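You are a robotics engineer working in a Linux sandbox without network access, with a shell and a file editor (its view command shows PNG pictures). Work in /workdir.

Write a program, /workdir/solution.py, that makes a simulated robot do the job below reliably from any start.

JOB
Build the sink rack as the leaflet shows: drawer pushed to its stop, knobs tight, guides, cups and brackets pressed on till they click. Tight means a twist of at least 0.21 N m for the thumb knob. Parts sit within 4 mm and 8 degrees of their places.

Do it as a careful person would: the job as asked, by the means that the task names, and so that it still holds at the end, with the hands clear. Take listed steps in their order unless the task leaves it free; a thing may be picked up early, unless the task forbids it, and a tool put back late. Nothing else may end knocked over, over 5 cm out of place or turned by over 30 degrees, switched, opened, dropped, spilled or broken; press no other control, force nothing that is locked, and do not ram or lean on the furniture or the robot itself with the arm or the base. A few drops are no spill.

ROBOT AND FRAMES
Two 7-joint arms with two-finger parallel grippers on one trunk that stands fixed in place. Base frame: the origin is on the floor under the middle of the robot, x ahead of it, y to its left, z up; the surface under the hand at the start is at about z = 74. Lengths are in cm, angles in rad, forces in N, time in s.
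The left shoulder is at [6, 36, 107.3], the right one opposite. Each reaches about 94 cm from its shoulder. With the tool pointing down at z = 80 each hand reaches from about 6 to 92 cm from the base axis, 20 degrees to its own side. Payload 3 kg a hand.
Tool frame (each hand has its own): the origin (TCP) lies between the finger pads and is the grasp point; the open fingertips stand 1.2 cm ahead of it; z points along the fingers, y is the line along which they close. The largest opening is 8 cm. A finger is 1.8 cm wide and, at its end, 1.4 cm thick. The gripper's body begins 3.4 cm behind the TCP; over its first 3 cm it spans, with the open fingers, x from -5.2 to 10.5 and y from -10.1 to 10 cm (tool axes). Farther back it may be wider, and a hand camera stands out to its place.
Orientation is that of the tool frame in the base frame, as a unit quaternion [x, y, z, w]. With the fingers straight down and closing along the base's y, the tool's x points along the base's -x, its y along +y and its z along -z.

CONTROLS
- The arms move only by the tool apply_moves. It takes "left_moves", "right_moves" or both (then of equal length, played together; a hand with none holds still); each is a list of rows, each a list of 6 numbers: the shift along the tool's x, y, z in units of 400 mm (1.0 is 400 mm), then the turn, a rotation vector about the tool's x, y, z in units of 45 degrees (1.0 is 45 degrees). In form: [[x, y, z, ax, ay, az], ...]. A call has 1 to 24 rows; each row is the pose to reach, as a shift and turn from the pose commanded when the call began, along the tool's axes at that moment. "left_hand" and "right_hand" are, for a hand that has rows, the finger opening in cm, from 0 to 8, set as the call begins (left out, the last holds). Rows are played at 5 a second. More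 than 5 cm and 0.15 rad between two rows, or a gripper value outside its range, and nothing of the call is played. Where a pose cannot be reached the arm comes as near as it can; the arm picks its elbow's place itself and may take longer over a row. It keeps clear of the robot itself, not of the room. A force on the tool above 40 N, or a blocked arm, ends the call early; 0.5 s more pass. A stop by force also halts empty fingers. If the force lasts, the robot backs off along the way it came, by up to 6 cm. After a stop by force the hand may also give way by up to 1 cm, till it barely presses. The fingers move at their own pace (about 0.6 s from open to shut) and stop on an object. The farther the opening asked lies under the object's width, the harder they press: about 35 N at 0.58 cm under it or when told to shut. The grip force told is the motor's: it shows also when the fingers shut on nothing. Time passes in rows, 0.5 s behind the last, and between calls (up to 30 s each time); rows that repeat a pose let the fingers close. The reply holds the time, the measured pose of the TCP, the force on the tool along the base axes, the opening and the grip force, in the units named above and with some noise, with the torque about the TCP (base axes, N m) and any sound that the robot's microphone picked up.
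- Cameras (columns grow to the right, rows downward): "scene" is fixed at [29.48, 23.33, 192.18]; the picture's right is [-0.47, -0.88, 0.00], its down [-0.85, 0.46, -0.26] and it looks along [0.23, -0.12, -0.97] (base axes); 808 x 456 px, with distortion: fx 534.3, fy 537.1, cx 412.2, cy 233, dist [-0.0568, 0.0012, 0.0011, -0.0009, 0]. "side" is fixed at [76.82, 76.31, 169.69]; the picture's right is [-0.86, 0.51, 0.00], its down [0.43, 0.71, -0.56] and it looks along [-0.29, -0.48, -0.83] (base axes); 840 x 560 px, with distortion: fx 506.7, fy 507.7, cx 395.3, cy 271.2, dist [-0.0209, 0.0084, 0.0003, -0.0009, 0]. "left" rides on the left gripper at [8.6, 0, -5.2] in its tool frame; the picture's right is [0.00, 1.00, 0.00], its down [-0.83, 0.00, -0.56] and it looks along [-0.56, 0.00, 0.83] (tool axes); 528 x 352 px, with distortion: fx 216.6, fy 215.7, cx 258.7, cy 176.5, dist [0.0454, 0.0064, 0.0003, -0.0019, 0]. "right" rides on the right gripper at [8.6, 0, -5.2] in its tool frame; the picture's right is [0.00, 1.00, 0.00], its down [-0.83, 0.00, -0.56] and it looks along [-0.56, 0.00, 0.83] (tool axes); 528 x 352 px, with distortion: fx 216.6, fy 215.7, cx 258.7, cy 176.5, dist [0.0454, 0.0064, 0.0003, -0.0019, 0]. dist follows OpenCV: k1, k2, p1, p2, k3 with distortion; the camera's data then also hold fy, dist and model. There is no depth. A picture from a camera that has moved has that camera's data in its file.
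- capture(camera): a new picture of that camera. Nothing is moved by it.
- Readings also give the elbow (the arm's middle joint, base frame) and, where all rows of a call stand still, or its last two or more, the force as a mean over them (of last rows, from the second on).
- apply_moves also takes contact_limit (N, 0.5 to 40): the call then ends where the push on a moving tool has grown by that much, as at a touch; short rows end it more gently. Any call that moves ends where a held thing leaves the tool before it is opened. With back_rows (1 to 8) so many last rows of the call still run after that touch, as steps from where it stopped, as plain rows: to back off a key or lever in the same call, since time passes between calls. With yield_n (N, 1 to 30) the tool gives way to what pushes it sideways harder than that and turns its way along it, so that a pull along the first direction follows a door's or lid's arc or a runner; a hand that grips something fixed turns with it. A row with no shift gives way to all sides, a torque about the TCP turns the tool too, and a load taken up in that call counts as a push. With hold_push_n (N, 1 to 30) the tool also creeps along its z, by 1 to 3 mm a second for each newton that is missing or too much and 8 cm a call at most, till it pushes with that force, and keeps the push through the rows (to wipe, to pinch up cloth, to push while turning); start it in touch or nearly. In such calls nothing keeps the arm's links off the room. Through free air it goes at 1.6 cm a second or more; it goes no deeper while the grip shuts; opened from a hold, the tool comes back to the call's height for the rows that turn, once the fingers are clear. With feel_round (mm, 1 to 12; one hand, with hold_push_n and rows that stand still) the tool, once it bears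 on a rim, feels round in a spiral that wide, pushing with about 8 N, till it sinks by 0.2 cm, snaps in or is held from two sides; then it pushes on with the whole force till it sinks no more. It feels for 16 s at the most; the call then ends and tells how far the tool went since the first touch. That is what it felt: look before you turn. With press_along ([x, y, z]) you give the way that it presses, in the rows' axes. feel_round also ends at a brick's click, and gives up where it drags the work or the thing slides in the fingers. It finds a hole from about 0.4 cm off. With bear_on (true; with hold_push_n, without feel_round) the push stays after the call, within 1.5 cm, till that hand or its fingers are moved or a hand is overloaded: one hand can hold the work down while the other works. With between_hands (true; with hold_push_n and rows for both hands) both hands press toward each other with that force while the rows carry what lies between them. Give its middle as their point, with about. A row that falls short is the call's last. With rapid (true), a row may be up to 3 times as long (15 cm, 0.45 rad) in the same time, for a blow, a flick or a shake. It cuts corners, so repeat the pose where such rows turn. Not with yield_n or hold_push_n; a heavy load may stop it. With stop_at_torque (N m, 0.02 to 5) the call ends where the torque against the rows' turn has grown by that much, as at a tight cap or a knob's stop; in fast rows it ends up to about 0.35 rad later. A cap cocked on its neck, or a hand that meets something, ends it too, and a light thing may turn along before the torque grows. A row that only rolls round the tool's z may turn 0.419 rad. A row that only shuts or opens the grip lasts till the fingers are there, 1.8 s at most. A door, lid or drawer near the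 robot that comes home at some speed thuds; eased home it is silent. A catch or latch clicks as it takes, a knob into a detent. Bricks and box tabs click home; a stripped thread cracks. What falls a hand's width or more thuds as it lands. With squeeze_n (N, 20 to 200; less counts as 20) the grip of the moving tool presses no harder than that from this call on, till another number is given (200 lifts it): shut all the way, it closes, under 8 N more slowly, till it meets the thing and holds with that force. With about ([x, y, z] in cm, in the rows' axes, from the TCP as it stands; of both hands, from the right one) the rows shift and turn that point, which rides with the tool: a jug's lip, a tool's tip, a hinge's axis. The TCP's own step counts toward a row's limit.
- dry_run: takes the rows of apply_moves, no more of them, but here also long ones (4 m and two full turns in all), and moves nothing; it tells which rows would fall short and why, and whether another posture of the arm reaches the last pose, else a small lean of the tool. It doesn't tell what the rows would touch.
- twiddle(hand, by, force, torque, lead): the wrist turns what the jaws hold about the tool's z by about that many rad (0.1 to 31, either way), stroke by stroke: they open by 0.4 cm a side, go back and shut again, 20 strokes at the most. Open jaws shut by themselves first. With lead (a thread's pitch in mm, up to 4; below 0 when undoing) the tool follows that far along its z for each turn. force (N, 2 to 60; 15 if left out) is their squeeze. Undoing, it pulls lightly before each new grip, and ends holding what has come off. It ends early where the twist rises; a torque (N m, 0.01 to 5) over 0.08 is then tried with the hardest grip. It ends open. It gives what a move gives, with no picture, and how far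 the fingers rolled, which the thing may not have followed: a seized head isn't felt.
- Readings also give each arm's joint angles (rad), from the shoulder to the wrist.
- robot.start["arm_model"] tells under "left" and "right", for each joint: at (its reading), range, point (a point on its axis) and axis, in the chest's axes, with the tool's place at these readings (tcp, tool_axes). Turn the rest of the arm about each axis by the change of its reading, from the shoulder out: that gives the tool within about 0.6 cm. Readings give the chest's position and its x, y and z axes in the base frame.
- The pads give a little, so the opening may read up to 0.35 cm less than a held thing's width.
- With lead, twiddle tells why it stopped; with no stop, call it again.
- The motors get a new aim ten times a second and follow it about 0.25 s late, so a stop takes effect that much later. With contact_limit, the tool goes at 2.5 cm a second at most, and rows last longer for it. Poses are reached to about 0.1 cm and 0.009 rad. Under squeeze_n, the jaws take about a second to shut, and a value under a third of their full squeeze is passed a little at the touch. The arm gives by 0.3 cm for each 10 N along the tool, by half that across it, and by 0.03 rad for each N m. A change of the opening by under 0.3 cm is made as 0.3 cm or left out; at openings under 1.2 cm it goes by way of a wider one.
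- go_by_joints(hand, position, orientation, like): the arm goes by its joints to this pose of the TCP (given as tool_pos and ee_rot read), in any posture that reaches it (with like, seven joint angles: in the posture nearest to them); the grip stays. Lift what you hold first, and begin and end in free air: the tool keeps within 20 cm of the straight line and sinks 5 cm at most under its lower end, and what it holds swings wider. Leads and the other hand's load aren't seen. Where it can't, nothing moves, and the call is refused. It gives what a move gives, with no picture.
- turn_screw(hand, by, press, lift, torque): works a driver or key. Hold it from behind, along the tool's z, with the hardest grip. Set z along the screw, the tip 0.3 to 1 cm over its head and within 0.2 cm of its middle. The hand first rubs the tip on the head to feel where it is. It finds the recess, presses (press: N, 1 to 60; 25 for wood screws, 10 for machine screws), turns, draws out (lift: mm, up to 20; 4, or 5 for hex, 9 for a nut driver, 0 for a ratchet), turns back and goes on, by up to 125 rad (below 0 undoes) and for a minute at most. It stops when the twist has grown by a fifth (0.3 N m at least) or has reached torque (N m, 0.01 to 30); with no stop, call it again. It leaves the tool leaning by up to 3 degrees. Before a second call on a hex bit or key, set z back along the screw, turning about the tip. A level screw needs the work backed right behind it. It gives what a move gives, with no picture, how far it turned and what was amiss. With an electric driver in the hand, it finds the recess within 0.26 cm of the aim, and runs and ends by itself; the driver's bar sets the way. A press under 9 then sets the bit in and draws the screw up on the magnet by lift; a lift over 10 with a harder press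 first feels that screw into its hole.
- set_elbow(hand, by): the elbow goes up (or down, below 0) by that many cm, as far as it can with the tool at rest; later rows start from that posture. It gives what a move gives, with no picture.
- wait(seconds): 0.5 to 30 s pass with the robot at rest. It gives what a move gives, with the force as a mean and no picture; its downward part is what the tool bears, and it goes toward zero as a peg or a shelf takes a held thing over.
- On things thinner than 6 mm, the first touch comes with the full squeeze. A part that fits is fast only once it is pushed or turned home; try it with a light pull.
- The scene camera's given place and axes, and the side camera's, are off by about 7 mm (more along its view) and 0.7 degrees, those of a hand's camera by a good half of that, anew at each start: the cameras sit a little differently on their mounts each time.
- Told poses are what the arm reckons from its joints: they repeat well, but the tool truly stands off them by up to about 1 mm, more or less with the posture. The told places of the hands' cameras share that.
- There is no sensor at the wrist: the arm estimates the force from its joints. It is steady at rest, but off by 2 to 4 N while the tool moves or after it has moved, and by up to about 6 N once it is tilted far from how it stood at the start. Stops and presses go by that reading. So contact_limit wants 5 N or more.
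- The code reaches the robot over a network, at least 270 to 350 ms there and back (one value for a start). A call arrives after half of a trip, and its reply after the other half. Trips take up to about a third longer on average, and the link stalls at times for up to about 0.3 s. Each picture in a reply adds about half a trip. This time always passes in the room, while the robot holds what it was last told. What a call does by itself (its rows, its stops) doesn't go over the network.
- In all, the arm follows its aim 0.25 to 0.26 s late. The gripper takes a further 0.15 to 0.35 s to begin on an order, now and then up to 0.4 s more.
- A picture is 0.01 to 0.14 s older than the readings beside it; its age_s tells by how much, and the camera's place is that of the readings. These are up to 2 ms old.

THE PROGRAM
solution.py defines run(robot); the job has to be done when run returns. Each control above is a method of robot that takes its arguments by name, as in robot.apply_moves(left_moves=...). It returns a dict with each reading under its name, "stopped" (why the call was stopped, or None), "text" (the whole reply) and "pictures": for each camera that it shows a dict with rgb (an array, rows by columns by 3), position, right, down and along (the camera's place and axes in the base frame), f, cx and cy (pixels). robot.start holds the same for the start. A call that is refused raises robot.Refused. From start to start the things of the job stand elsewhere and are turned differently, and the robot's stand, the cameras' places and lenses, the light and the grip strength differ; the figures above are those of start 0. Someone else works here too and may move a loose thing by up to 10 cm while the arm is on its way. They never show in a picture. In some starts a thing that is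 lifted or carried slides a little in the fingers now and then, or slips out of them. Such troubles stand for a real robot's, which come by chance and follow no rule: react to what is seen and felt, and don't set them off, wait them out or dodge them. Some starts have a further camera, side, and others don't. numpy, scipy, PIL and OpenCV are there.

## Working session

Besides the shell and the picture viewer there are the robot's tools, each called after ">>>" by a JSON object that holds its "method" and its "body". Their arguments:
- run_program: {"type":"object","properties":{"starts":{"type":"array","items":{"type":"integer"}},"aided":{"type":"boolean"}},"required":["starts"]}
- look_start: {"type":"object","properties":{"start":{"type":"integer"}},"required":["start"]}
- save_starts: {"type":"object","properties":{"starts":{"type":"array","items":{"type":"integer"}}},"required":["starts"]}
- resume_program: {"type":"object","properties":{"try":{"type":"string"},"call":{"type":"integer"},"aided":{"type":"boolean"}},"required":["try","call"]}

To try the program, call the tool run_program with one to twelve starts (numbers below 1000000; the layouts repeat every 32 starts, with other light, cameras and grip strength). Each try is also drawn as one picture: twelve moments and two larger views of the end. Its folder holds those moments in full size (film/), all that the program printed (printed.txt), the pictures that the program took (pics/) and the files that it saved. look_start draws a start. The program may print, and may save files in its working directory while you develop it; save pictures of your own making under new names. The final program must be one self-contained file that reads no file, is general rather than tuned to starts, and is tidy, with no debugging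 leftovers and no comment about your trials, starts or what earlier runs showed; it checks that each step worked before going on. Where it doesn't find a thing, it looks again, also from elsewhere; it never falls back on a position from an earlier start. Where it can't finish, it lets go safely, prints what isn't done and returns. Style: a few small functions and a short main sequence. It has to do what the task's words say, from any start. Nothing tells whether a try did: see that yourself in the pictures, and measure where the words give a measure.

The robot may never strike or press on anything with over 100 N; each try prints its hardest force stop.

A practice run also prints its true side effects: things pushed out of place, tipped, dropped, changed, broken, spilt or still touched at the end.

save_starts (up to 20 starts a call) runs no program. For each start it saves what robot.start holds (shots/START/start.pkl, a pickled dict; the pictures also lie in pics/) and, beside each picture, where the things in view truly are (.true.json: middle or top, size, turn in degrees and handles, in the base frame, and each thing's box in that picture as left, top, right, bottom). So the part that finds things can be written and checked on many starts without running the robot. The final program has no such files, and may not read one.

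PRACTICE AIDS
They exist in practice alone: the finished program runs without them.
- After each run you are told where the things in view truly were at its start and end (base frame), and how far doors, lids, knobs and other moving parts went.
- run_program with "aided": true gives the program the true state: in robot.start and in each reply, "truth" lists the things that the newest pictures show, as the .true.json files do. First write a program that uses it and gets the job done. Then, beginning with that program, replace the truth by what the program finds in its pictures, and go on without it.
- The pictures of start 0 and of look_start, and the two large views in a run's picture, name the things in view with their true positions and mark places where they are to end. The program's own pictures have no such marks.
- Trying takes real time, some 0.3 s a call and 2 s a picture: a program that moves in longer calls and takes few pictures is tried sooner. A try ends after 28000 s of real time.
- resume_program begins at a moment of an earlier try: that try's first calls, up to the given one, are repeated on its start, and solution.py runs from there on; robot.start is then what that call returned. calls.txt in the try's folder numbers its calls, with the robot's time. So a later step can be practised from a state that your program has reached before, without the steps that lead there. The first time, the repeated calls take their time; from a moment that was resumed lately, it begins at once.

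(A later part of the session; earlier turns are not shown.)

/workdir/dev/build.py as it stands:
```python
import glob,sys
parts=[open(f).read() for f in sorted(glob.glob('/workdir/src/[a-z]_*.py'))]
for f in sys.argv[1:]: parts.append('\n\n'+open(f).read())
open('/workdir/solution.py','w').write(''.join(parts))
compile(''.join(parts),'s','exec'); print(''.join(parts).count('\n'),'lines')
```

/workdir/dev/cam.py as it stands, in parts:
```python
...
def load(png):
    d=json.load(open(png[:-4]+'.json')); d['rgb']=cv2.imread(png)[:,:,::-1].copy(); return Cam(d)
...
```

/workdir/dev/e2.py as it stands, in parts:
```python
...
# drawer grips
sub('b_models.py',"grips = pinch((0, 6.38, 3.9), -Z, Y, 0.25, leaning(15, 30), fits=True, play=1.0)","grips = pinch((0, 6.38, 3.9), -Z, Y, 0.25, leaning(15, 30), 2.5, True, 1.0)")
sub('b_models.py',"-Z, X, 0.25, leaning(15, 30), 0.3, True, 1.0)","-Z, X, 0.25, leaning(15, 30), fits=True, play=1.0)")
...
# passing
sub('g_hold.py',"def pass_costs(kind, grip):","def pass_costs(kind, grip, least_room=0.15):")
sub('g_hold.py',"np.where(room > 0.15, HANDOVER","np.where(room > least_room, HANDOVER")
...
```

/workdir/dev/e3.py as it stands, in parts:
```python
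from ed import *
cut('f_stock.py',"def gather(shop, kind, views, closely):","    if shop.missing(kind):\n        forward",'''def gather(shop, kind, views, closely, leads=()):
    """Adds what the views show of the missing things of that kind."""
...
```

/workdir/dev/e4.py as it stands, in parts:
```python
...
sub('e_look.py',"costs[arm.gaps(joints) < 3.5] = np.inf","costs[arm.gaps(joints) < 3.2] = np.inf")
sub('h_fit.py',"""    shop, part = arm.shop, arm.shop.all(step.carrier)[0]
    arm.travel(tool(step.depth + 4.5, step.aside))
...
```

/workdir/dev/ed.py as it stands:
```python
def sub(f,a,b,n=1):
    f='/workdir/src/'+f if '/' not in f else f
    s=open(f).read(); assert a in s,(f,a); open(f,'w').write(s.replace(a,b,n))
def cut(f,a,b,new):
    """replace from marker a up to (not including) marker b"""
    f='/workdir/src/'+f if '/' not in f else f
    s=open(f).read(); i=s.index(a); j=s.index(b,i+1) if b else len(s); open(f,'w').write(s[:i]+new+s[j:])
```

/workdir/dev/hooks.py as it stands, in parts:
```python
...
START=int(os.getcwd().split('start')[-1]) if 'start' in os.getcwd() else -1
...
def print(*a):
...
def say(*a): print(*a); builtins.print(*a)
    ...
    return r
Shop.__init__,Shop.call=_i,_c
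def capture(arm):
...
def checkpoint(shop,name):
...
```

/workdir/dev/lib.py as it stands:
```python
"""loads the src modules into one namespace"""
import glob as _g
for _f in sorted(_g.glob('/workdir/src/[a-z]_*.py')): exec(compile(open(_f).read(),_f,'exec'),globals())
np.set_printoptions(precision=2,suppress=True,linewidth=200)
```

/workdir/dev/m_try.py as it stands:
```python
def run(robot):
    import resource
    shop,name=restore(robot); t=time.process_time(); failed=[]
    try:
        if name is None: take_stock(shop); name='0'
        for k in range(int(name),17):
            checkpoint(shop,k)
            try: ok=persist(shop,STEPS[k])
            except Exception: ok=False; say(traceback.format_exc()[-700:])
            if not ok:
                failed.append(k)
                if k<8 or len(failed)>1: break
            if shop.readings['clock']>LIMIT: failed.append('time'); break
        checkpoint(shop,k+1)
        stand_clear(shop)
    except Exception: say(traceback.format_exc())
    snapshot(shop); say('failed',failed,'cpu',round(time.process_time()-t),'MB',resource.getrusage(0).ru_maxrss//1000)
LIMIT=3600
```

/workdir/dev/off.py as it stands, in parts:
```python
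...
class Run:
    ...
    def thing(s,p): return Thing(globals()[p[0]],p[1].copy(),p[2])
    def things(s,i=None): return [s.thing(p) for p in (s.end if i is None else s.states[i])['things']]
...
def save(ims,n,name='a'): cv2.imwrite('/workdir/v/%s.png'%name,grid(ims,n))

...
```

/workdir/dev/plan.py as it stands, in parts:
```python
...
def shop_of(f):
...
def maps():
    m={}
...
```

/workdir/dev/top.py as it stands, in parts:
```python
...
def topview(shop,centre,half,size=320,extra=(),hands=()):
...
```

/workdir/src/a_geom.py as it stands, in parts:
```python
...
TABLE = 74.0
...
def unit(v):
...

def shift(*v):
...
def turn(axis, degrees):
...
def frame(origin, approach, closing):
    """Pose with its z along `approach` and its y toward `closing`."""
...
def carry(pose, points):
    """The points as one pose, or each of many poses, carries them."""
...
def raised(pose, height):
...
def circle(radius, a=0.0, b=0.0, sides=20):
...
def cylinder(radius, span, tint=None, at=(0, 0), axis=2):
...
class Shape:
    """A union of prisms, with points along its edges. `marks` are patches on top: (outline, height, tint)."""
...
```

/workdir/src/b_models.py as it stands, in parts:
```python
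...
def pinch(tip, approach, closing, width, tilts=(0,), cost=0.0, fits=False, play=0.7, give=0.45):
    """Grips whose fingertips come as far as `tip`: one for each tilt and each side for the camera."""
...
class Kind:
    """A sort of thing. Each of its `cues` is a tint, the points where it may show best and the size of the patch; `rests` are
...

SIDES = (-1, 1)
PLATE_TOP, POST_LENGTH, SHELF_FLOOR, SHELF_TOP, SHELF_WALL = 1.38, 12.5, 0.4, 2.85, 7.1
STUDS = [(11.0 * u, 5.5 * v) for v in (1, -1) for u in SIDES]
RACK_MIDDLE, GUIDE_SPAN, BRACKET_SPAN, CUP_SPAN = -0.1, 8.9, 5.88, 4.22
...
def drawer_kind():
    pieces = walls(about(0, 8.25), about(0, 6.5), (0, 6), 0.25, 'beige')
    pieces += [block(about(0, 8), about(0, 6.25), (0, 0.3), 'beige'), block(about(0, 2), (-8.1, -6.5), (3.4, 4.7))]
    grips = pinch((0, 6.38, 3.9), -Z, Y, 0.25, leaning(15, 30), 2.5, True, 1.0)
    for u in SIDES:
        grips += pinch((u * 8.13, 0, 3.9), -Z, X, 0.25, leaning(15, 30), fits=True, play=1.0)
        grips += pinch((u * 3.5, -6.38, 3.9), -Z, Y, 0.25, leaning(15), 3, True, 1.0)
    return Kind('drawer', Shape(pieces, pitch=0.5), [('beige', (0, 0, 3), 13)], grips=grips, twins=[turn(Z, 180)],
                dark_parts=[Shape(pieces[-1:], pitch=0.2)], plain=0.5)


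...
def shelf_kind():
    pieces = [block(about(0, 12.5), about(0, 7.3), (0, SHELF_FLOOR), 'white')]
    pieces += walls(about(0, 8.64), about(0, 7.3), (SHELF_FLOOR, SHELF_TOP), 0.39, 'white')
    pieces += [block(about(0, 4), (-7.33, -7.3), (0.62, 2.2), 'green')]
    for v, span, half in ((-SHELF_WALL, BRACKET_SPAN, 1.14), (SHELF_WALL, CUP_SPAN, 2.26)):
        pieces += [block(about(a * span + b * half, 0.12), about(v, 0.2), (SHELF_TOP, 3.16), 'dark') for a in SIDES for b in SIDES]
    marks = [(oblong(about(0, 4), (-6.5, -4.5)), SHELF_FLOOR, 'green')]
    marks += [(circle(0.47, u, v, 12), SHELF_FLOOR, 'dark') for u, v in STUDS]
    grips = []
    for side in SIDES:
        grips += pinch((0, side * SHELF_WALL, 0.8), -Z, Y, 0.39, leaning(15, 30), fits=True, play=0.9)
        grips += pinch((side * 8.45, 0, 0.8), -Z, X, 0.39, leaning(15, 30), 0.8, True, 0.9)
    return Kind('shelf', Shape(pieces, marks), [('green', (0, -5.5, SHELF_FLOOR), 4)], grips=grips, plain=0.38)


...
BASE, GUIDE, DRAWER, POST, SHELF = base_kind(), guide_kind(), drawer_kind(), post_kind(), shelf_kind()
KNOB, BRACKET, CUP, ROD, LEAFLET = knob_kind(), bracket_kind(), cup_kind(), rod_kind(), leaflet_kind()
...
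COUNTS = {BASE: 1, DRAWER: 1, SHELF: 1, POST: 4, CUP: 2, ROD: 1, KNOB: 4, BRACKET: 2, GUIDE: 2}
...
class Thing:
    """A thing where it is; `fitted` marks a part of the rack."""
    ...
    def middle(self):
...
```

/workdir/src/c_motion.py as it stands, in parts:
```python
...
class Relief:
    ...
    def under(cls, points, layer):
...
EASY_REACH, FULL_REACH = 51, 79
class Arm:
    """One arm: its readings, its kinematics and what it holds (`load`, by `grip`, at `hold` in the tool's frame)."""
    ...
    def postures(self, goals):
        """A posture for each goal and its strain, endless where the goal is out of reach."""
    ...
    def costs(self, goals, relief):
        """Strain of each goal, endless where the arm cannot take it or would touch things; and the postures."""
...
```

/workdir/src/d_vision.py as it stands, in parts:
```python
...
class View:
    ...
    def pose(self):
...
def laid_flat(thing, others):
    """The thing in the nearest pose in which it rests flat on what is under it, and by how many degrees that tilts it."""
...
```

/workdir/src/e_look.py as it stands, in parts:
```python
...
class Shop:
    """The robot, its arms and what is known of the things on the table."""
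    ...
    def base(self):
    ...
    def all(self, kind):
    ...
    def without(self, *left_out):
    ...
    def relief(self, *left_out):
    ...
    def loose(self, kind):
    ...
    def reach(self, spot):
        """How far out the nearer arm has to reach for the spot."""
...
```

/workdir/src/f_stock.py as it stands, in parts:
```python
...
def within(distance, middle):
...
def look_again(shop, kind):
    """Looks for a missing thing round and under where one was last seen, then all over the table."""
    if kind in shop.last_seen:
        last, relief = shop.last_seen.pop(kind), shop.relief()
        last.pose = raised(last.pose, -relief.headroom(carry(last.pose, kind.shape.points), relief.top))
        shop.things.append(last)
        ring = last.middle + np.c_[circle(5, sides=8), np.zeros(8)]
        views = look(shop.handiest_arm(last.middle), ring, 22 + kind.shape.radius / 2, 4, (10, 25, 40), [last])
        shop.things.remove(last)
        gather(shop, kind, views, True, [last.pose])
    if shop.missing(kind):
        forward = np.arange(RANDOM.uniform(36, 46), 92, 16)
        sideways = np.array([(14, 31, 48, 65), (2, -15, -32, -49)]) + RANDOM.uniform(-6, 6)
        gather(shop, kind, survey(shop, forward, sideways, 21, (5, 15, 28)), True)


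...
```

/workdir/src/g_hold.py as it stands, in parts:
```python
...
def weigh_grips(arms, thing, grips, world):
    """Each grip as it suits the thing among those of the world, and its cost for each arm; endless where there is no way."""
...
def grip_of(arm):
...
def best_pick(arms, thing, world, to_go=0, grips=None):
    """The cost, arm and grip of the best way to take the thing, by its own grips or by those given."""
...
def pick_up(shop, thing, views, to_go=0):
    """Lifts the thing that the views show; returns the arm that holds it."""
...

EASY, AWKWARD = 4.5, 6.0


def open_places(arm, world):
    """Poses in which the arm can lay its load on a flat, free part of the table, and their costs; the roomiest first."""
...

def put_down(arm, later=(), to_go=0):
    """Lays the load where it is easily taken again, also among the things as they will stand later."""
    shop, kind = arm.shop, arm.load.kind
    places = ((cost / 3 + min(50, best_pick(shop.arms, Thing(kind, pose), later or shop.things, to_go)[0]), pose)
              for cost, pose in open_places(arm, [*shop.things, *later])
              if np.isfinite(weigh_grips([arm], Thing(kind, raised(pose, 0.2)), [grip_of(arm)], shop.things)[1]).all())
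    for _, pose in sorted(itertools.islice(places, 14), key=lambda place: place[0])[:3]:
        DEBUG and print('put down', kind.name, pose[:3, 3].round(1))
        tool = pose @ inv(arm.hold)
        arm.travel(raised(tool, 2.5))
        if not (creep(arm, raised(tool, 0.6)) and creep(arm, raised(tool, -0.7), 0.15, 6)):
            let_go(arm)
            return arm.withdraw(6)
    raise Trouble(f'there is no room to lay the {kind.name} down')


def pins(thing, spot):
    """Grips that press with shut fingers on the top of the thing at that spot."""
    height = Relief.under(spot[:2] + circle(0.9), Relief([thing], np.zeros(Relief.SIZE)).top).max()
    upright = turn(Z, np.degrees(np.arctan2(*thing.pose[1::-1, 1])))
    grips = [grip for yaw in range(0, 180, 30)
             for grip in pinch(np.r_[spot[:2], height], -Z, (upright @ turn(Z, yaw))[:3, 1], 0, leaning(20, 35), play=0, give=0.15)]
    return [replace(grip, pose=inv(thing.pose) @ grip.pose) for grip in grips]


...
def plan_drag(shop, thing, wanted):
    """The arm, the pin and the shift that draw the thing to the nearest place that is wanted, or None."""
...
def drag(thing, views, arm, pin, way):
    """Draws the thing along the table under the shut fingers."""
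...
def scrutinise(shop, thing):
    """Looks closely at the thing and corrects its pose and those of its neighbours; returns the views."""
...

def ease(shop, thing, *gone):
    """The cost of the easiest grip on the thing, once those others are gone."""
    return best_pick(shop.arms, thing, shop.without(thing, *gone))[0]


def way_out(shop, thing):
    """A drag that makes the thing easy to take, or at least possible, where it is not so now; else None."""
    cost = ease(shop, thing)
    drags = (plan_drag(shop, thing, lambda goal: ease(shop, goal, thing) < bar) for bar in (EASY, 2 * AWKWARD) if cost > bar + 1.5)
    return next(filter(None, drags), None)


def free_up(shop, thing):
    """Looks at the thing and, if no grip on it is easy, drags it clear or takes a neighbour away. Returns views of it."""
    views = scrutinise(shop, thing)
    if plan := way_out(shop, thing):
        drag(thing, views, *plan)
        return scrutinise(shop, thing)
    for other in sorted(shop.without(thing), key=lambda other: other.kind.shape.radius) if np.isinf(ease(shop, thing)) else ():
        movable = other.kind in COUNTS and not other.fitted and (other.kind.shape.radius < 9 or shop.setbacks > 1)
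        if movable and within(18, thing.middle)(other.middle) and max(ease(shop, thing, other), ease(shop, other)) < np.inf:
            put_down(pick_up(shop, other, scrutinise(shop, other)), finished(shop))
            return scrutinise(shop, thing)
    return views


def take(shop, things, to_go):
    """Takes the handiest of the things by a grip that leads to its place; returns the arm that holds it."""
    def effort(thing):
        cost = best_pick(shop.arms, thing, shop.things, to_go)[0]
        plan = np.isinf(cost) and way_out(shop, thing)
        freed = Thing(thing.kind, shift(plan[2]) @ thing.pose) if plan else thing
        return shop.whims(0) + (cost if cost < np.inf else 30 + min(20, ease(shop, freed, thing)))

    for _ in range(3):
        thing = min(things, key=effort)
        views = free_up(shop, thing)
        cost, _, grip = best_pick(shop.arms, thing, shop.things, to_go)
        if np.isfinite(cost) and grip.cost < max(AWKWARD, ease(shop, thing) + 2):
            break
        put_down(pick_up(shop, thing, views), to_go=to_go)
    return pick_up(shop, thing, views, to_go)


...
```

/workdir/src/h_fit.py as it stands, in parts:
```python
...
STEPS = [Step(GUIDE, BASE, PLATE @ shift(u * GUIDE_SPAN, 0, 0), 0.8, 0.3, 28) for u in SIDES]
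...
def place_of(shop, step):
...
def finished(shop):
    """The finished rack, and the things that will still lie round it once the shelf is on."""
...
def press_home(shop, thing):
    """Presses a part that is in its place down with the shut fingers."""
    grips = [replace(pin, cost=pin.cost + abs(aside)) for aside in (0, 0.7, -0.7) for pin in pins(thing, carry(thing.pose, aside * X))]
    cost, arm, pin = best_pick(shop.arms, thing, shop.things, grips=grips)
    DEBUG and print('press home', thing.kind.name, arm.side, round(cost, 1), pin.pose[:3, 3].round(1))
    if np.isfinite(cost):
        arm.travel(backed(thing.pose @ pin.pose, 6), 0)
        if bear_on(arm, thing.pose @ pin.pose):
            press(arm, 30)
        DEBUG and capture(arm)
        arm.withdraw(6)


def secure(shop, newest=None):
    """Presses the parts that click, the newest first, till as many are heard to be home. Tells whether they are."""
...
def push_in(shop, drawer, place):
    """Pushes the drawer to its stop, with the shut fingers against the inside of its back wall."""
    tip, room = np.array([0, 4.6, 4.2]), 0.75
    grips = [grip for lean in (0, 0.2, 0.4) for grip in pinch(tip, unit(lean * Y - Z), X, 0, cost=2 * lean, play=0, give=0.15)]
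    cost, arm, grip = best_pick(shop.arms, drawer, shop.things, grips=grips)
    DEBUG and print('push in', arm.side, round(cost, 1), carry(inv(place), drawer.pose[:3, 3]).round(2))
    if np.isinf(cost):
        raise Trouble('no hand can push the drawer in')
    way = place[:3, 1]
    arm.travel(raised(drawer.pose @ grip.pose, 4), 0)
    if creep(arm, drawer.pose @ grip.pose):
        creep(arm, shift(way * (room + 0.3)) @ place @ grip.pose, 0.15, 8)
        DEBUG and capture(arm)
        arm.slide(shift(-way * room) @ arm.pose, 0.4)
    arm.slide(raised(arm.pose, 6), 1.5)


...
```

```bash
cd /workdir/dev; cat top.py | head -30; python top.py 16
```

```text
from plan import *
COL={'white':(235,235,235),'dark':(60,60,60),'grey':(200,170,160),'beige':(130,180,210),'wood':(70,130,180),'brass':(40,190,220),'orange':(40,110,240),'green':(130,190,130),None:(150,150,150)}
def topview(shop,centre,half,size=320,extra=(),hands=()):
    s=size/2/half; im=np.full((size,size,3),255,np.uint8)
    px=lambda P:np.c_[size/2-(P[:,1]-centre[1])*s,size/2-(P[:,0]-centre[0])*s]
    g=np.mgrid[:size,:size]; P=np.stack([centre[0]-(g[0]-size/2)/s,centre[1]-(g[1]-size/2)/s],-1)
    im[Relief.under(P,shop.table)<0]=(90,110,130); im[Relief.under(P,shop.ground)>TABLE+.1]=(230,160,90)
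    pcs=[(carry(t.pose,p.corners),p.tint) for t in list(shop.things)+list(extra) for p in t.kind.shape.pieces]
    for C,tint in sorted(pcs,key=lambda c:c[0][:,2].max()):
        h=cv2.convexHull((px(C)*16).astype(np.int32)); cv2.fillConvexPoly(im,h,COL[tint],cv2.LINE_AA,4); cv2.polylines(im,[h],True,(0,0,0),1,cv2.LINE_AA,4)
    for pose,w in hands:
        for p in hand_kind(w).shape.pieces:
            h=cv2.convexHull((px(carry(pose,p.corners))*16).astype(np.int32)); cv2.polylines(im,[h],True,(0,0,255),1,cv2.LINE_AA,4)
    return im
if __name__=='__main__':
    M=maps(); ims=[]
    for a in sys.argv[2:]:
        s,x,y=a.split(':'); shop=shop_of(M[int(s)]); t=min(shop.things,key=lambda t:np.linalg.norm(t.middle[:2]-(float(x),float(y))))
        ims.append(label(topview(shop,t.middle,float(sys.argv[1]),280),'%s %s %s'%(s,t.kind.name,t.middle.round(1))))
    save(ims,5)Traceback (most recent call last):
  File "/workdir/dev/top.py", line 20, in <module>
    save(ims,5)
    ~~~~^^^^^^^
  File "/workdir/dev/off.py", line 58, in save
    def save(ims,n,name='a'): cv2.imwrite('/workdir/v/%s.png'%name,grid(ims,n))
                                                                   ~~~~^^^^^^^
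  File "/workdir/dev/crop.py", line 15, in grid
    return np.vstack([np.hstack(ims[i:i+n]) for i in range(0,len(ims),n)])
           ~~~~~~~~~^^^^^^^^^^^^^^^^^^^^^^^^^^^^^^^^^^^^^^^^^^^^^^^^^^^^^^
    return _nx.concatenate(arrs, 0, dtype=dtype, casting=casting)
           ~~~~~~~~~~~~~~~^^^^^^^^^^^^^^^^^^^^^^^^^^^^^^^^^^^^^^^
ValueError: need at least one array to concatenate
```

View /workdir/v/a.png

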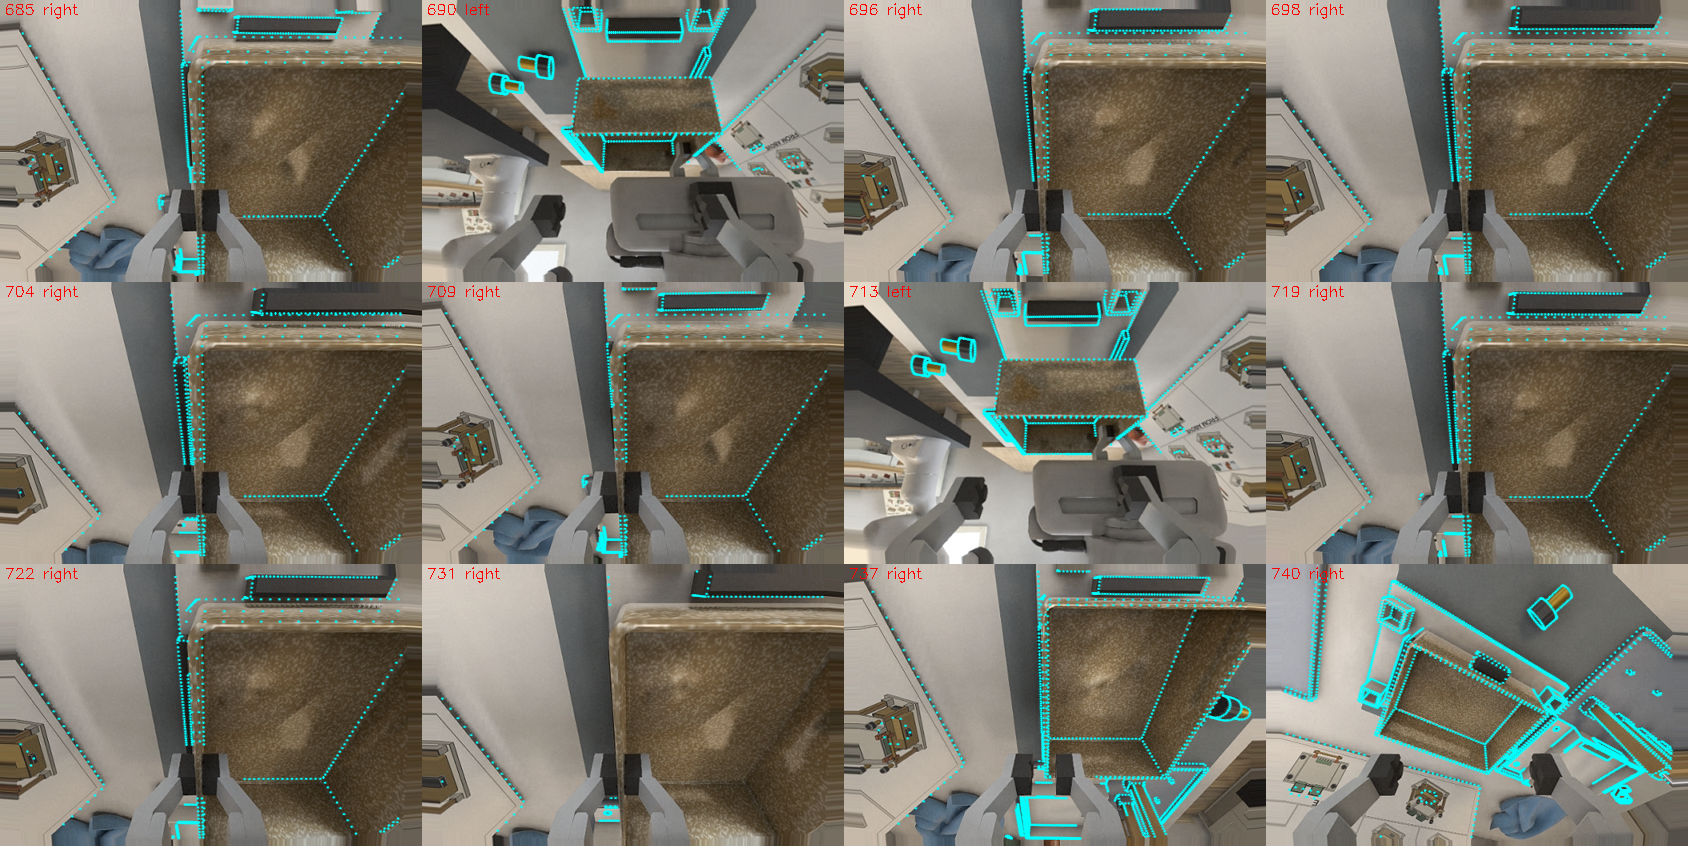

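```bash
cd /workdir/dev; python - <<'EOF'
from top import *
shop=shop_of(maps()[16]); save([topview(shop,np.array([72,-8]),30,640)],1)
for t in shop.things: print(t.kind.name,t.middle.round(1),end='; ')
EOF
```

```text
base [76.2 10.7 75.9]; drawer [ 77.7 -14.1  77.3]; post [66.6 52.5 81.4]; post [66.9 46.1 81.4]; post [67.1 39.7 81.5]; post [67.6 33.3 81.4]; shelf [79.  43.4 76. ]; leaflet [101.8  14.8  87.7]; tray [ 70.3 -17.9  75.6]; tray [72.1 43.1 75. ]; cup [63.4 -8.6 77.9]; cup [ 63.5 -16.4  77.9]; rod [ 52.3 -28.   74.8]; bracket [ 64.6 -37.1  74.8]; bracket [ 83.7 -38.6  74.8]; knob [61.5 64.5 75.4]; knob [55.  18.  75.4]; knob [50.2 43.8 75. ]; knob [60.9 48.5 75.8]; guide [89.2 -9.1 74.5]; guide [ 91.2 -20.4  74.4]; 
```

View /workdir/v/a.png

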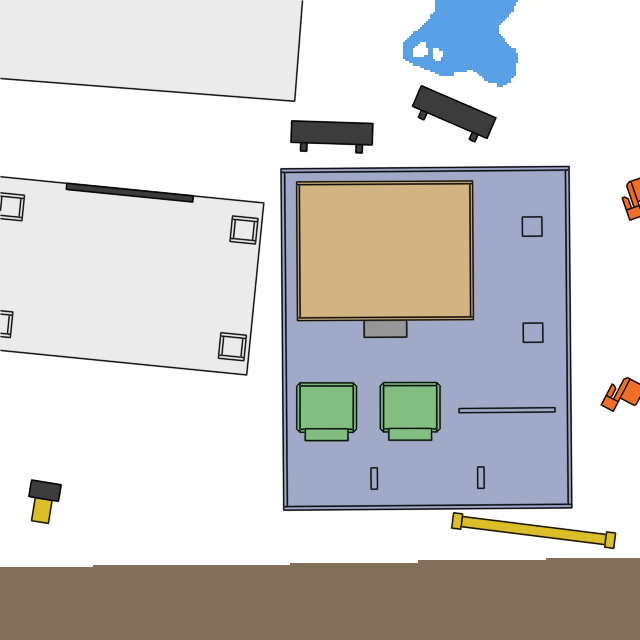

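```bash
cd /workdir/dev; python - <<'EOF'
from top import *
shop=shop_of(maps()[16])
for t in list(shop.things):
    if t.kind in COUNTS and not t.fitted:
        fl,a=laid_flat(t,shop.without(t))
        if a<6 and abs(fl.middle[2]-t.middle[2])<.3 and t.kind is not ROD: t.pose=fl.pose
dr=shop.all(DRAWER)[0]; arm=shop.arms[1]
for g in shop.all(GUIDE):
    print(g.middle, 'reach',arm.reach(g.middle))
    # lean needed
    d=unit((g.middle-arm.pivots[0])*(1,1,0))
    for lean in (10,20,25,30,35,40,45):
        a=np.sin(np.radians(lean))*d-np.cos(np.radians(lean))*Z
        tools=np.array([frame(g.middle+(0,0,1),a,np.cross(Z,d))@turn(Z,r) for r in (0,180,90,270)])
        print('  lean',lean,arm.postures(tools)[1].round(1),arm.costs(tools,shop.relief(g,dr))[0].round(1),arm.costs(tools,shop.relief(g))[0].round(1))
    for gone in ((),(dr,)):
        W=shop.without(*gone); c,a,gr=best_pick(shop.arms,g,W); c2,a2,p=best_pick(shop.arms,g,W,grips=pins(g,g.middle))
        print('  gone',len(gone),c,gr.width,(g.pose@gr.pose)[:3,2],'pin',c2)
EOF
```

```text
[89.19 -9.06 74.5 ] reach 87.44595034810716
  lean 10 [inf inf inf inf] [inf inf inf inf] [inf inf inf inf]
  lean 20 [inf inf inf inf] [inf inf inf inf] [inf inf inf inf]
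  lean 25 [inf inf inf inf] [inf inf inf inf] [inf inf inf inf]
  lean 30 [inf inf inf 2.1] [inf inf inf 2.1] [inf inf inf 2.1]
  lean 35 [0.9 0.9 0.9 0.9] [0.9 0.9 0.9 0.9] [0.9 0.9 0.9 0.9]
  lean 40 [0.9 1.1 0.9 0.9] [inf 1.1 0.9 inf] [inf inf inf inf]
  lean 45 [1.5 1.8 1.5 1.5] [inf inf inf inf] [inf inf inf inf]
  gone 0 inf 1 [-1.    0.03 -0.  ] pin inf
  gone 1 inf 1 [-1.    0.03 -0.  ] pin 2.0710469231041575
[ 91.18 -20.38  74.5 ] reach 86.60376203210483
  lean 10 [inf inf inf inf] [inf inf inf inf] [inf inf inf inf]
  lean 20 [inf inf inf inf] [inf inf inf inf] [inf inf inf inf]
  lean 25 [inf inf inf inf] [inf inf inf inf] [inf inf inf inf]
  lean 30 [0.6 0.7 0.6 0.6] [0.6 0.7 0.6 0.6] [0.6 0.7 0.6 0.6]
  lean 35 [0.4 0.5 0.4 0.4] [0.4 0.5 0.4 0.4] [0.4 0.5 0.4 0.4]
  lean 40 [0.8 1.  0.8 0.8] [0.8 1.  0.8 0.8] [inf  1. inf inf]
  lean 45 [1.4 1.9 1.4 1.4] [inf 1.9 1.4 inf] [inf inf inf inf]
  gone 0 inf 1 [-0.92  0.4  -0.  ] pin inf
  gone 1 inf 1 [-0.92  0.4  -0.  ] pin 1.5945490943496712
```

```bash
cd /workdir/dev; cat > e5.py <<'EOF'
from ed import *
cut('g_hold.py',"def ease(shop, thing, *gone):","def take(shop, things, to_go):",'''def ease(shop, thing, *gone):
    """The cost of the easiest grip on the thing, once those others are gone."""
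    return best_pick(shop.arms, thing, shop.without(thing, *gone))[0]


def way_out(shop, thing):
    """A drag that makes the thing easy to take, or at least possible, or else brings it nearer; None if it needs none or has none."""
    cost = ease(shop, thing)
    wishes = [lambda goal, bar=bar: ease(shop, goal, thing) < bar for bar in (EASY, 2 * AWKWARD) if cost > bar + 1.5]
    if np.isinf(cost) and shop.reach(thing.middle) > FULL_REACH:
        wishes += [lambda goal, gain=gain: shop.reach(goal.middle) < shop.reach(thing.middle) - gain for gain in (4, 1)]
    return next(filter(None, (plan_drag(shop, thing, wish) for wish in wishes)), None)


def hindrance(shop, thing):
    """The smallest loose part without which the thing could be taken or dragged, or None."""
    for other in sorted(shop.without(thing), key=lambda other: other.kind.shape.radius):
        if other.kind in COUNTS and not other.fitted and within(18, thing.middle)(other.middle) and ease(shop, other) < np.inf:
            cleared = copy.copy(shop)
            cleared.things = shop.without(other)
            if ease(cleared, thing) < np.inf or way_out(cleared, thing):
                return other
    return None


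def free_up(shop, thing):
    """Looks at the thing and, while no grip on it is easy, drags it clear or takes a neighbour away. Returns views of it."""
    for _ in range(4):
        views = scrutinise(shop, thing)
        if plan := way_out(shop, thing):
            drag(thing, views, *plan)
        elif other := np.isinf(ease(shop, thing)) and hindrance(shop, thing):
            put_down(pick_up(shop, other, scrutinise(shop, other)), finished(shop))
        else:
            return views
    return scrutinise(shop, thing)


''')
EOF
python e5.py; time python sim.py 16
```

```text
16 (59s) DRAG base[76 11] by [-5  3]; aside drawer[78 -14]>[76 -16]; aside drawer[76 -16]>[78 -14]; aside drawer[78 -14]>[76 -10]; aside drawer[76 -10]>[80 -16]; !NO WAY guide [89.2 -9.1 74.5]; aside drawer[80 -16]>[76 -15]; aside drawer[76 -15]>[77 -14]; aside drawer[77 -14]>[77 -14]; aside drawer[77 -14]>[76 -26]; DRAG guide[89 -9] by [-1 -2]; guide[88 -11] w7.6 c10/13; aside drawer[76 -26]>[76 -16]; aside drawer[76 -16]>[80 -11]; aside drawer[80 -11]>[77 -14]; aside drawer[77 -14]>[78 -17]; !NO WAY guide [91.2 -20.4  74.5]; aside drawer[78 -17]>[74 -15]; DRAG guide[91 -20] by [-1 -2]; guide[91 -22] w7.6 c8/19
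real	1m1.332s
user	1m1.318s
sys	0m0.308s
```

```bash
cd /workdir/dev; cat > e6.py <<'EOF'
from ed import *
sub('g_hold.py',"put_down(pick_up(shop, other, scrutinise(shop, other)), finished(shop))","put_down(pick_up(shop, other, scrutinise(shop, other)), finished(shop) + [Thing(KEEP_OFF, shift(*thing.middle[:2], TABLE))])")
sub('g_hold.py',"EASY, AWKWARD = 4.5, 6.0\n","EASY, AWKWARD = 4.5, 6.0\nKEEP_OFF = Kind('room to be left free', Shape([cylinder(20, (0, 1))], pitch=99))\n")
sub('b_models.py',"""    return Kind('drawer', Shape(pieces, pitch=0.5), [('beige', (0, 0, 3), 13)], grips=grips, twins""","""    return Kind('drawer', Shape(pieces, pitch=0.5), [('beige', (0, 0, 3), 13)], leans=ASKEW, grips=grips, twins""")
sub('b_models.py',"""[('green', (0, -5.5, SHELF_FLOOR), 4)], grips=grips,""","""[('green', (0, -5.5, SHELF_FLOOR), 4)], leans=ASKEW, grips=grips,""")
sub('b_models.py',"SIDES = (-1, 1)\n","SIDES = (-1, 1)\nASKEW = [turn(axis, side * 8) for axis in (X, Y) for side in SIDES]\n")
EOF
python e6.py; (time python sim.py 16) 2>&1 | head -3; cat t_dr3.py
```

```text
16 (28s) DRAG base[76 11] by [-5  3]; !there is no room to lay the drawer down; aside drawer[78 -14]>[76 -30]; DRAG guide[89 -9] by [-1 -2]; guide[88 -11] w7.6 c9/13; !NO WAY guide [91.2 -20.4  74.5]; FAILED 1

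real	0m30.146s
from off import *
import re,sys
for run in (17,21):
  for dr in sorted(glob.glob('/workdir/runs/%03d_start*'%run)):
    s=int(dr.split('start')[-1]); r=Run(run,s); vs=[r.view(i) for i in range(12)]
    for a in r.arms.values(): a.camera_fix=SAME
    t=time.time(); w,p=search(DRAWER,vs,[],lambda x:30<x[0]<95 and -45<x[1]<20); tr=[x for x in truth(s) if 'drawer' in x['name']]
    c=carry(p,DRAWER.shape.middle); out='%d %d survey %.2f %s yaw %.0f true %s %.0f'%(run,s,w,c.round(1),np.degrees(np.arctan2(p[1,0],p[0,0])),tr and tr[0]['centre'],tr and tr[0].get('turn_deg',tr[0].get('turn',0)) or 0)
    for l in open(dr+'/log.txt'):
        m=re.match(r'\s*(\d+) inspect drawer \[.*?\] (\d)',l)
        if m:
            vs=r.before(float(m.group(1)),int(m.group(2))); th=r.things(vs[-1].i); ot=[x for x in th if x.kind is not DRAWER]
            out+='  | %.2f %.2f'%tuple(x[0] for x in weighed(DRAWER,[p,p@turn(Z,180)],vs,ot))
    print(out,flush=True)
```

```bash
cd /workdir/dev; python - <<'EOF'
from top import *
shop=shop_of(maps()[16]); save([topview(shop,np.array([72,5]),72,800)[170:620]],1)
EOF
timeout 560 python t_dr3.py 2>&1 | cut -c1-130
```

```text
17 12 survey 1.20 [ 57.7 -29.   77.1] yaw -90 true [57.7, -29.0, 77.4] 0  | 1.15 0.61
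17 14 survey 0.89 [ 62.6 -13.8  77.9] yaw -90 true [62.7, -14.0, 77.4] 0  | 1.12 0.00
17 15 survey 1.08 [ 67.9 -18.9  77. ] yaw -91 true [67.7, -19.0, 77.4] 0  | 1.25 0.42
17 18 survey 0.88 [ 58.4 -24.3  78. ] yaw -90 true [57.7, -24.0, 77.4] 0  | 0.62 0.71
17 19 survey 0.73 [ 72.2 -13.6  77. ] yaw -90 true [72.7, -14.0, 77.4] 0  | 1.13 0.41
17 20 survey 0.91 [ 72.8 -13.9  77. ] yaw -90 true [72.7, -14.0, 77.4] 0  | 1.18 0.40
17 22 survey 0.99 [ 67.4 -13.6  76.9] yaw -90 true [67.7, -14.0, 77.4] 0  | 1.22 0.35
17 23 survey 0.80 [ 72.4 -23.6  77. ] yaw -89 true [72.7, -24.0, 77.4] 0  | 1.14 0.40
17 4 survey 0.86 [ 62.7 -14.   77. ] yaw -90 true [62.7, -14.0, 77.4] 0  | 1.15 0.51
17 6 survey 0.65 [ 57.  -18.8  77. ] yaw -90 true [57.7, -19.0, 77.4] 0  | 1.05 0.67
17 7 survey 1.10 [ 67.4 -18.8  77. ] yaw -90 true [67.7, -19.0, 77.4] 0  | 1.10 0.81
17 9 survey 0.86 [ 72.8 -18.4  77. ] yaw -90 true [72.7, -19.0, 77.4] 0  | 1.05 0.54
21 0 survey 0.54 [63.9 -8.7 77. ] yaw 90 true [62.7, -9.0, 77.4] 0  | 0.42 1.03  | 0.42 1.08
21 10 survey 1.01 [ 60.2 -12.5  77.4] yaw -6 true [60.2, -13.1, 77.4] 0
21 13 survey 1.12 [ 62.8 -19.2  76.9] yaw -90 true [62.7, -19.0, 77.4] 0  | 1.16 0.70
21 16 survey 1.11 [ 77.2 -14.2  77. ] yaw -90 true [77.7, -14.0, 77.4] 0  | 1.24 0.16
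21 2 survey 1.08 [ 72.8 -19.   77. ] yaw -90 true [72.7, -19.0, 77.4] 0  | 1.21 0.50  | 1.04 0.39
21 21 survey 0.95 [ 77.7 -13.8  77.1] yaw -90 true [77.7, -14.0, 77.4] 0  | 1.15 0.42  | 1.07 0.59
21 24 survey 0.76 [ 62.9 -13.7  77. ] yaw -89 true [62.7, -14.0, 77.4] 0  | 1.14 0.49  | 0.93 0.00  | 1.29 0.00  | 1.24 0.03
21 25 survey 1.04 [67.5 -9.2 76.6] yaw -90 true [67.7, -9.0, 77.4] 0  | 1.06 0.35  | 0.95 0.00  | 0.65 0.58  | 1.13 0.00
21 26 survey 0.98 [ 73.  -28.7  77.8] yaw -90 true [72.7, -29.0, 77.4] 0  | 1.12 0.00  | 1.09 0.25  | 0.61 0.56  | 1.16 0.00  | 0.
21 28 survey 0.80 [ 78.  -24.2  77. ] yaw -90 true [77.7, -24.0, 77.4] 0  | 1.03 0.43  | 0.83 0.36
21 30 survey 0.77 [ 65. -29.  77.] yaw 90 true [62.7, -29.0, 77.4] 0  | 0.69 1.13  | 0.00 1.23  | 0.19 1.13  | 0.39 1.06
21 31 survey 1.15 [ 64.2 -23.4  77. ] yaw 92 true [64.5, -23.4, 77.4] 0  | 1.18 0.42  | 1.14 0.35  | 1.08 0.41  | 1.22 0.38  | 1.1
```

View /workdir/v/a.png

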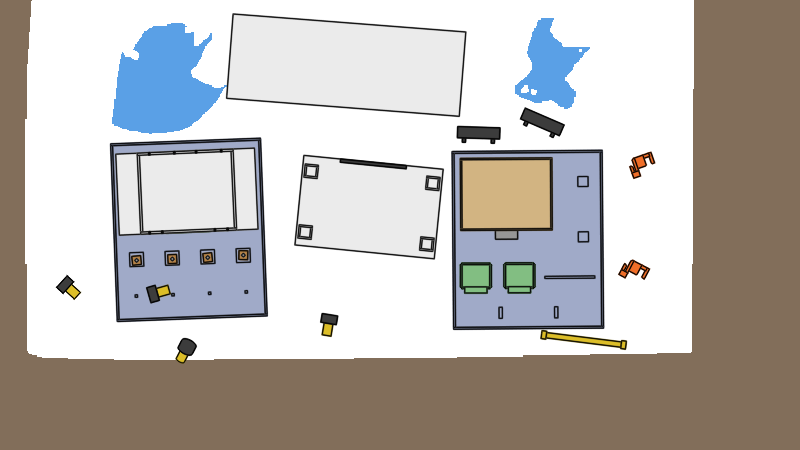

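```bash
cd /workdir/dev; cat > e7.py <<'EOF'
from ed import *
sub('g_hold.py',"put_down(pick_up(shop, other, scrutinise(shop, other)), finished(shop) + [Thing(KEEP_OFF, shift(*thing.middle[:2], TABLE))])","put_down(pick_up(shop, other, scrutinise(shop, other)), finished(shop), clear_of=thing)")
sub('g_hold.py',"KEEP_OFF = Kind('room to be left free', Shape([cylinder(20, (0, 1))], pitch=99))\n","")
sub('b_models.py',"leans=ASKEW, grips=grips, twins","grips=grips, twins")
sub('b_models.py',"leans=ASKEW, grips=grips,","grips=grips,")
sub('b_models.py',"ASKEW = [turn(axis, side * 8) for axis in (X, Y) for side in SIDES]\n","")
sub('f_stock.py',"""        last, relief = shop.last_seen.pop(kind), shop.relief()
""","""        last, relief = shop.last_seen.pop(kind), shop.relief()
        kind.leans = kind.leans or [turn(axis, side * 8) for axis in (X, Y) for side in SIDES]
""")
sub('f_stock.py','''"""Looks for a missing thing round and under where one was last seen, then all over the table."""''','''"""Looks for a missing thing round and under where one was last seen, then all over the table. It may now lie askew."""''')
cut('g_hold.py',"def put_down(arm, later=(), to_go=0):","    for _, pose in sorted(itertools.islice",'''def put_down(arm, later=(), to_go=0, clear_of=None):
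    """Lays the load where it is easily taken again, also among the things as they will stand later,
    and where it leaves a hand room at the thing that it is to keep clear of."""
    def suits(pose):
        fits = np.isfinite(weigh_grips([arm], Thing(kind, raised(pose, 0.2)), [grip_of(arm)], shop.things)[1]).all()
        grips = clear_of and clear_of.kind.grips + pins(clear_of, clear_of.middle)
        return fits and (not clear_of or best_pick(shop.arms, clear_of, [*shop.things, Thing(kind, pose)], grips=grips)[0] < np.inf)

    shop, kind = arm.shop, arm.load.kind
    places = ((cost / 3 + min(50, best_pick(shop.arms, Thing(kind, pose), later or shop.things, to_go)[0]), pose)
              for cost, pose in open_places(arm, [*shop.things, *later]) if suits(pose))
''')
EOF
python e7.py; (time python sim.py 16) 2>&1 | head -3; python names.py
```

```text
16 (82s) DRAG base[76 11] by [-5  3]; !there is no room to lay the drawer down; aside drawer[78 -14]>[75 -17]; aside drawer[75 -17]>[77 -28]; DRAG guide[91 -20] by [-2  3]; aside drawer[77 -28]>[77 -15]; !NO WAY guide [89.2 -9.1 74.5]; aside drawer[77 -15]>[76 -16]; FAILED 0; aside drawer[76 -16]>[76 -16]; aside drawer[76 -16]>[78 -16]; aside drawer[78 -16]>[76 -31]; !NO WAY guide [89.2 -16.9  74.5]; FAILED 1

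real	1m24.372s
undefined brief in press
undefined brief in tighten
unused ['run']
args all 1245
args all 341
args all 1034
```

```bash
cd /workdir/dev; cat > e8.py <<'EOF'
from ed import *
sub('g_hold.py',"Relief.under(spot[:2] + circle(0.9), Relief","Relief.under(spot[:2] + np.vstack([circle(0.4), circle(0.9)]), Relief")
sub('h_fit.py',"for lean in (0, 0.2, 0.4) for grip in pinch(tip, unit(lean * Y - Z), X, 0, cost=2 * lean,","for lean in (0, 0.15, 0.3) for grip in pinch(tip, unit(lean * Y - Z), X, 0, cost=3 * lean,")
sub('/workdir/dev/hooks.py',"Shop.__init__,Shop.call=_i,_c","Shop.__init__,Shop.call=_i,_c; Shop.KEEP=('clicks','pops')")
sub('/workdir/dev/m_try.py',"        checkpoint(shop,k+1)\n","        checkpoint(shop,k+1); say('secure',secure(shop),shop.clicks,shop.pops)\n")
EOF
python e8.py; cat > t_ph.py <<'EOF'
from plan import *
import lib; g=vars(lib); g['DEBUG']=1
class Stop(Exception): pass
def tr(*a): raise Stop
Arm.travel=tr; out=[]
g['print']=lambda *a: out.append(' '.join(map(str,a[2:] if a[0]=='press home' else a[1:3])))
for s,f in list(maps().items())[::3]:
    shop=shop_of(f); out.clear()
    while max(map(shop.reach,carry(shop.base.pose,[(u,v,0) for u,v in STUDS])))>79.5: shop.base.pose=shift(-1,0,0)@shop.base.pose
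    for k,step in enumerate(STEPS):
        L=shop.loose(step.kind); 
        if L: shop.things.remove(L[0])
        t=Thing(step.kind,place_of(shop,step),True); shop.things.append(t)
        todo=[]
        if k==2:
            t.pose=t.pose@shift(0,-1,0); todo=[lambda x=x:press_home(shop,x) for x in shop.all(GUIDE)]+[lambda:push_in(shop,t,place_of(shop,step))]
        if k==16: todo=[lambda x=x:press_home(shop,x) for x in shop.all(BRACKET)[:1]+shop.all(CUP)[:1]]
        for job in todo:
            try: job()
            except (Stop,Trouble): pass
    print(s,' | '.join(out).replace('  ',' '))
EOF
timeout 500 python t_ph.py
```

```text
0 left 3.6 [-0.7 0.  3.2] | left 2.3 [0.7 0. 3.2] | left 0.0 | right 0.0 [-0. -0.  2.2] | left 0.0 [0. 0. 2.2]
3 left 3.5 [-0.7 0.  3.2] | left 2.3 [0.7 0. 3.2] | left 0.0 | right 0.0 [-0. -0.  2.2] | left 0.0 [0. 0. 2.2]
6 right 2.3 [-0.7 0.  3.2] | left 3.5 [0.7 0. 3.2] | left 0.0 | left 0.0 [ 0. -0.  2.2] | left 0.0 [-0.  0.  2.2]
9 left 1.3 [-0.7 0.  3.4] | right 1.3 [0.7 0. 3.4] | left 0.0 | left 0.0 [ 0. -0.  2.2] | left 0.0 [-0.  0.  2.2]
13 left 2.3 [-0.7 0.  3.2] | right 3.5 [0.7 0. 3.2] | left 0.0 | right 0.0 [ 0. -0.  2.2] | left 0.0 [-0.  0.  2.2]
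16 left 2.3 [-0.7 0.  3.2] | right 3.5 [0.7 0. 3.2] | left 0.0 | left 0.0 [ 0. -0.  2.2] | left 0.0 [-0.  0.  2.2]
19 left 1.3 [-0.7 0.  3.4] | right 3.6 [0.7 0. 3.2] | left 0.0 | left 0.0 [ 0. -0.  2.2] | left 0.0 [-0.  0.  2.2]
22 left 3.5 [-0.7 0.  3.2] | right 2.3 [0.7 0. 3.2] | left 0.0 | right 0.0 [-0. -0.  2.2] | left 0.0 [0. 0. 2.2]
25 left 2.3 [-0.7 0.  3.2] | right 3.5 [0.7 0. 3.2] | left 0.0 | left 0.0 [ 0. -0.  2.2] | left 0.0 [-0.  0.  2.2]
30 left 3.5 [-0.7 0.  3.2] | right 2.3 [0.7 0. 3.2] | right 0.0 | left 0.0 [-0. -0.  2.2] | left 0.0 [0. 0. 2.2]
```

```bash
cd /workdir; cat > dev/x_press.py <<'EOF'
_push=push_in
def push_in(shop,drawer,place):
    if START in (33,35):
        for g in shop.all(GUIDE): press_home(shop,g)
    _push(shop,drawer,place)
EOF
python dev/build.py dev/hooks.py dev/m_try.py dev/x_press.py
```

```text
2437 lines
```

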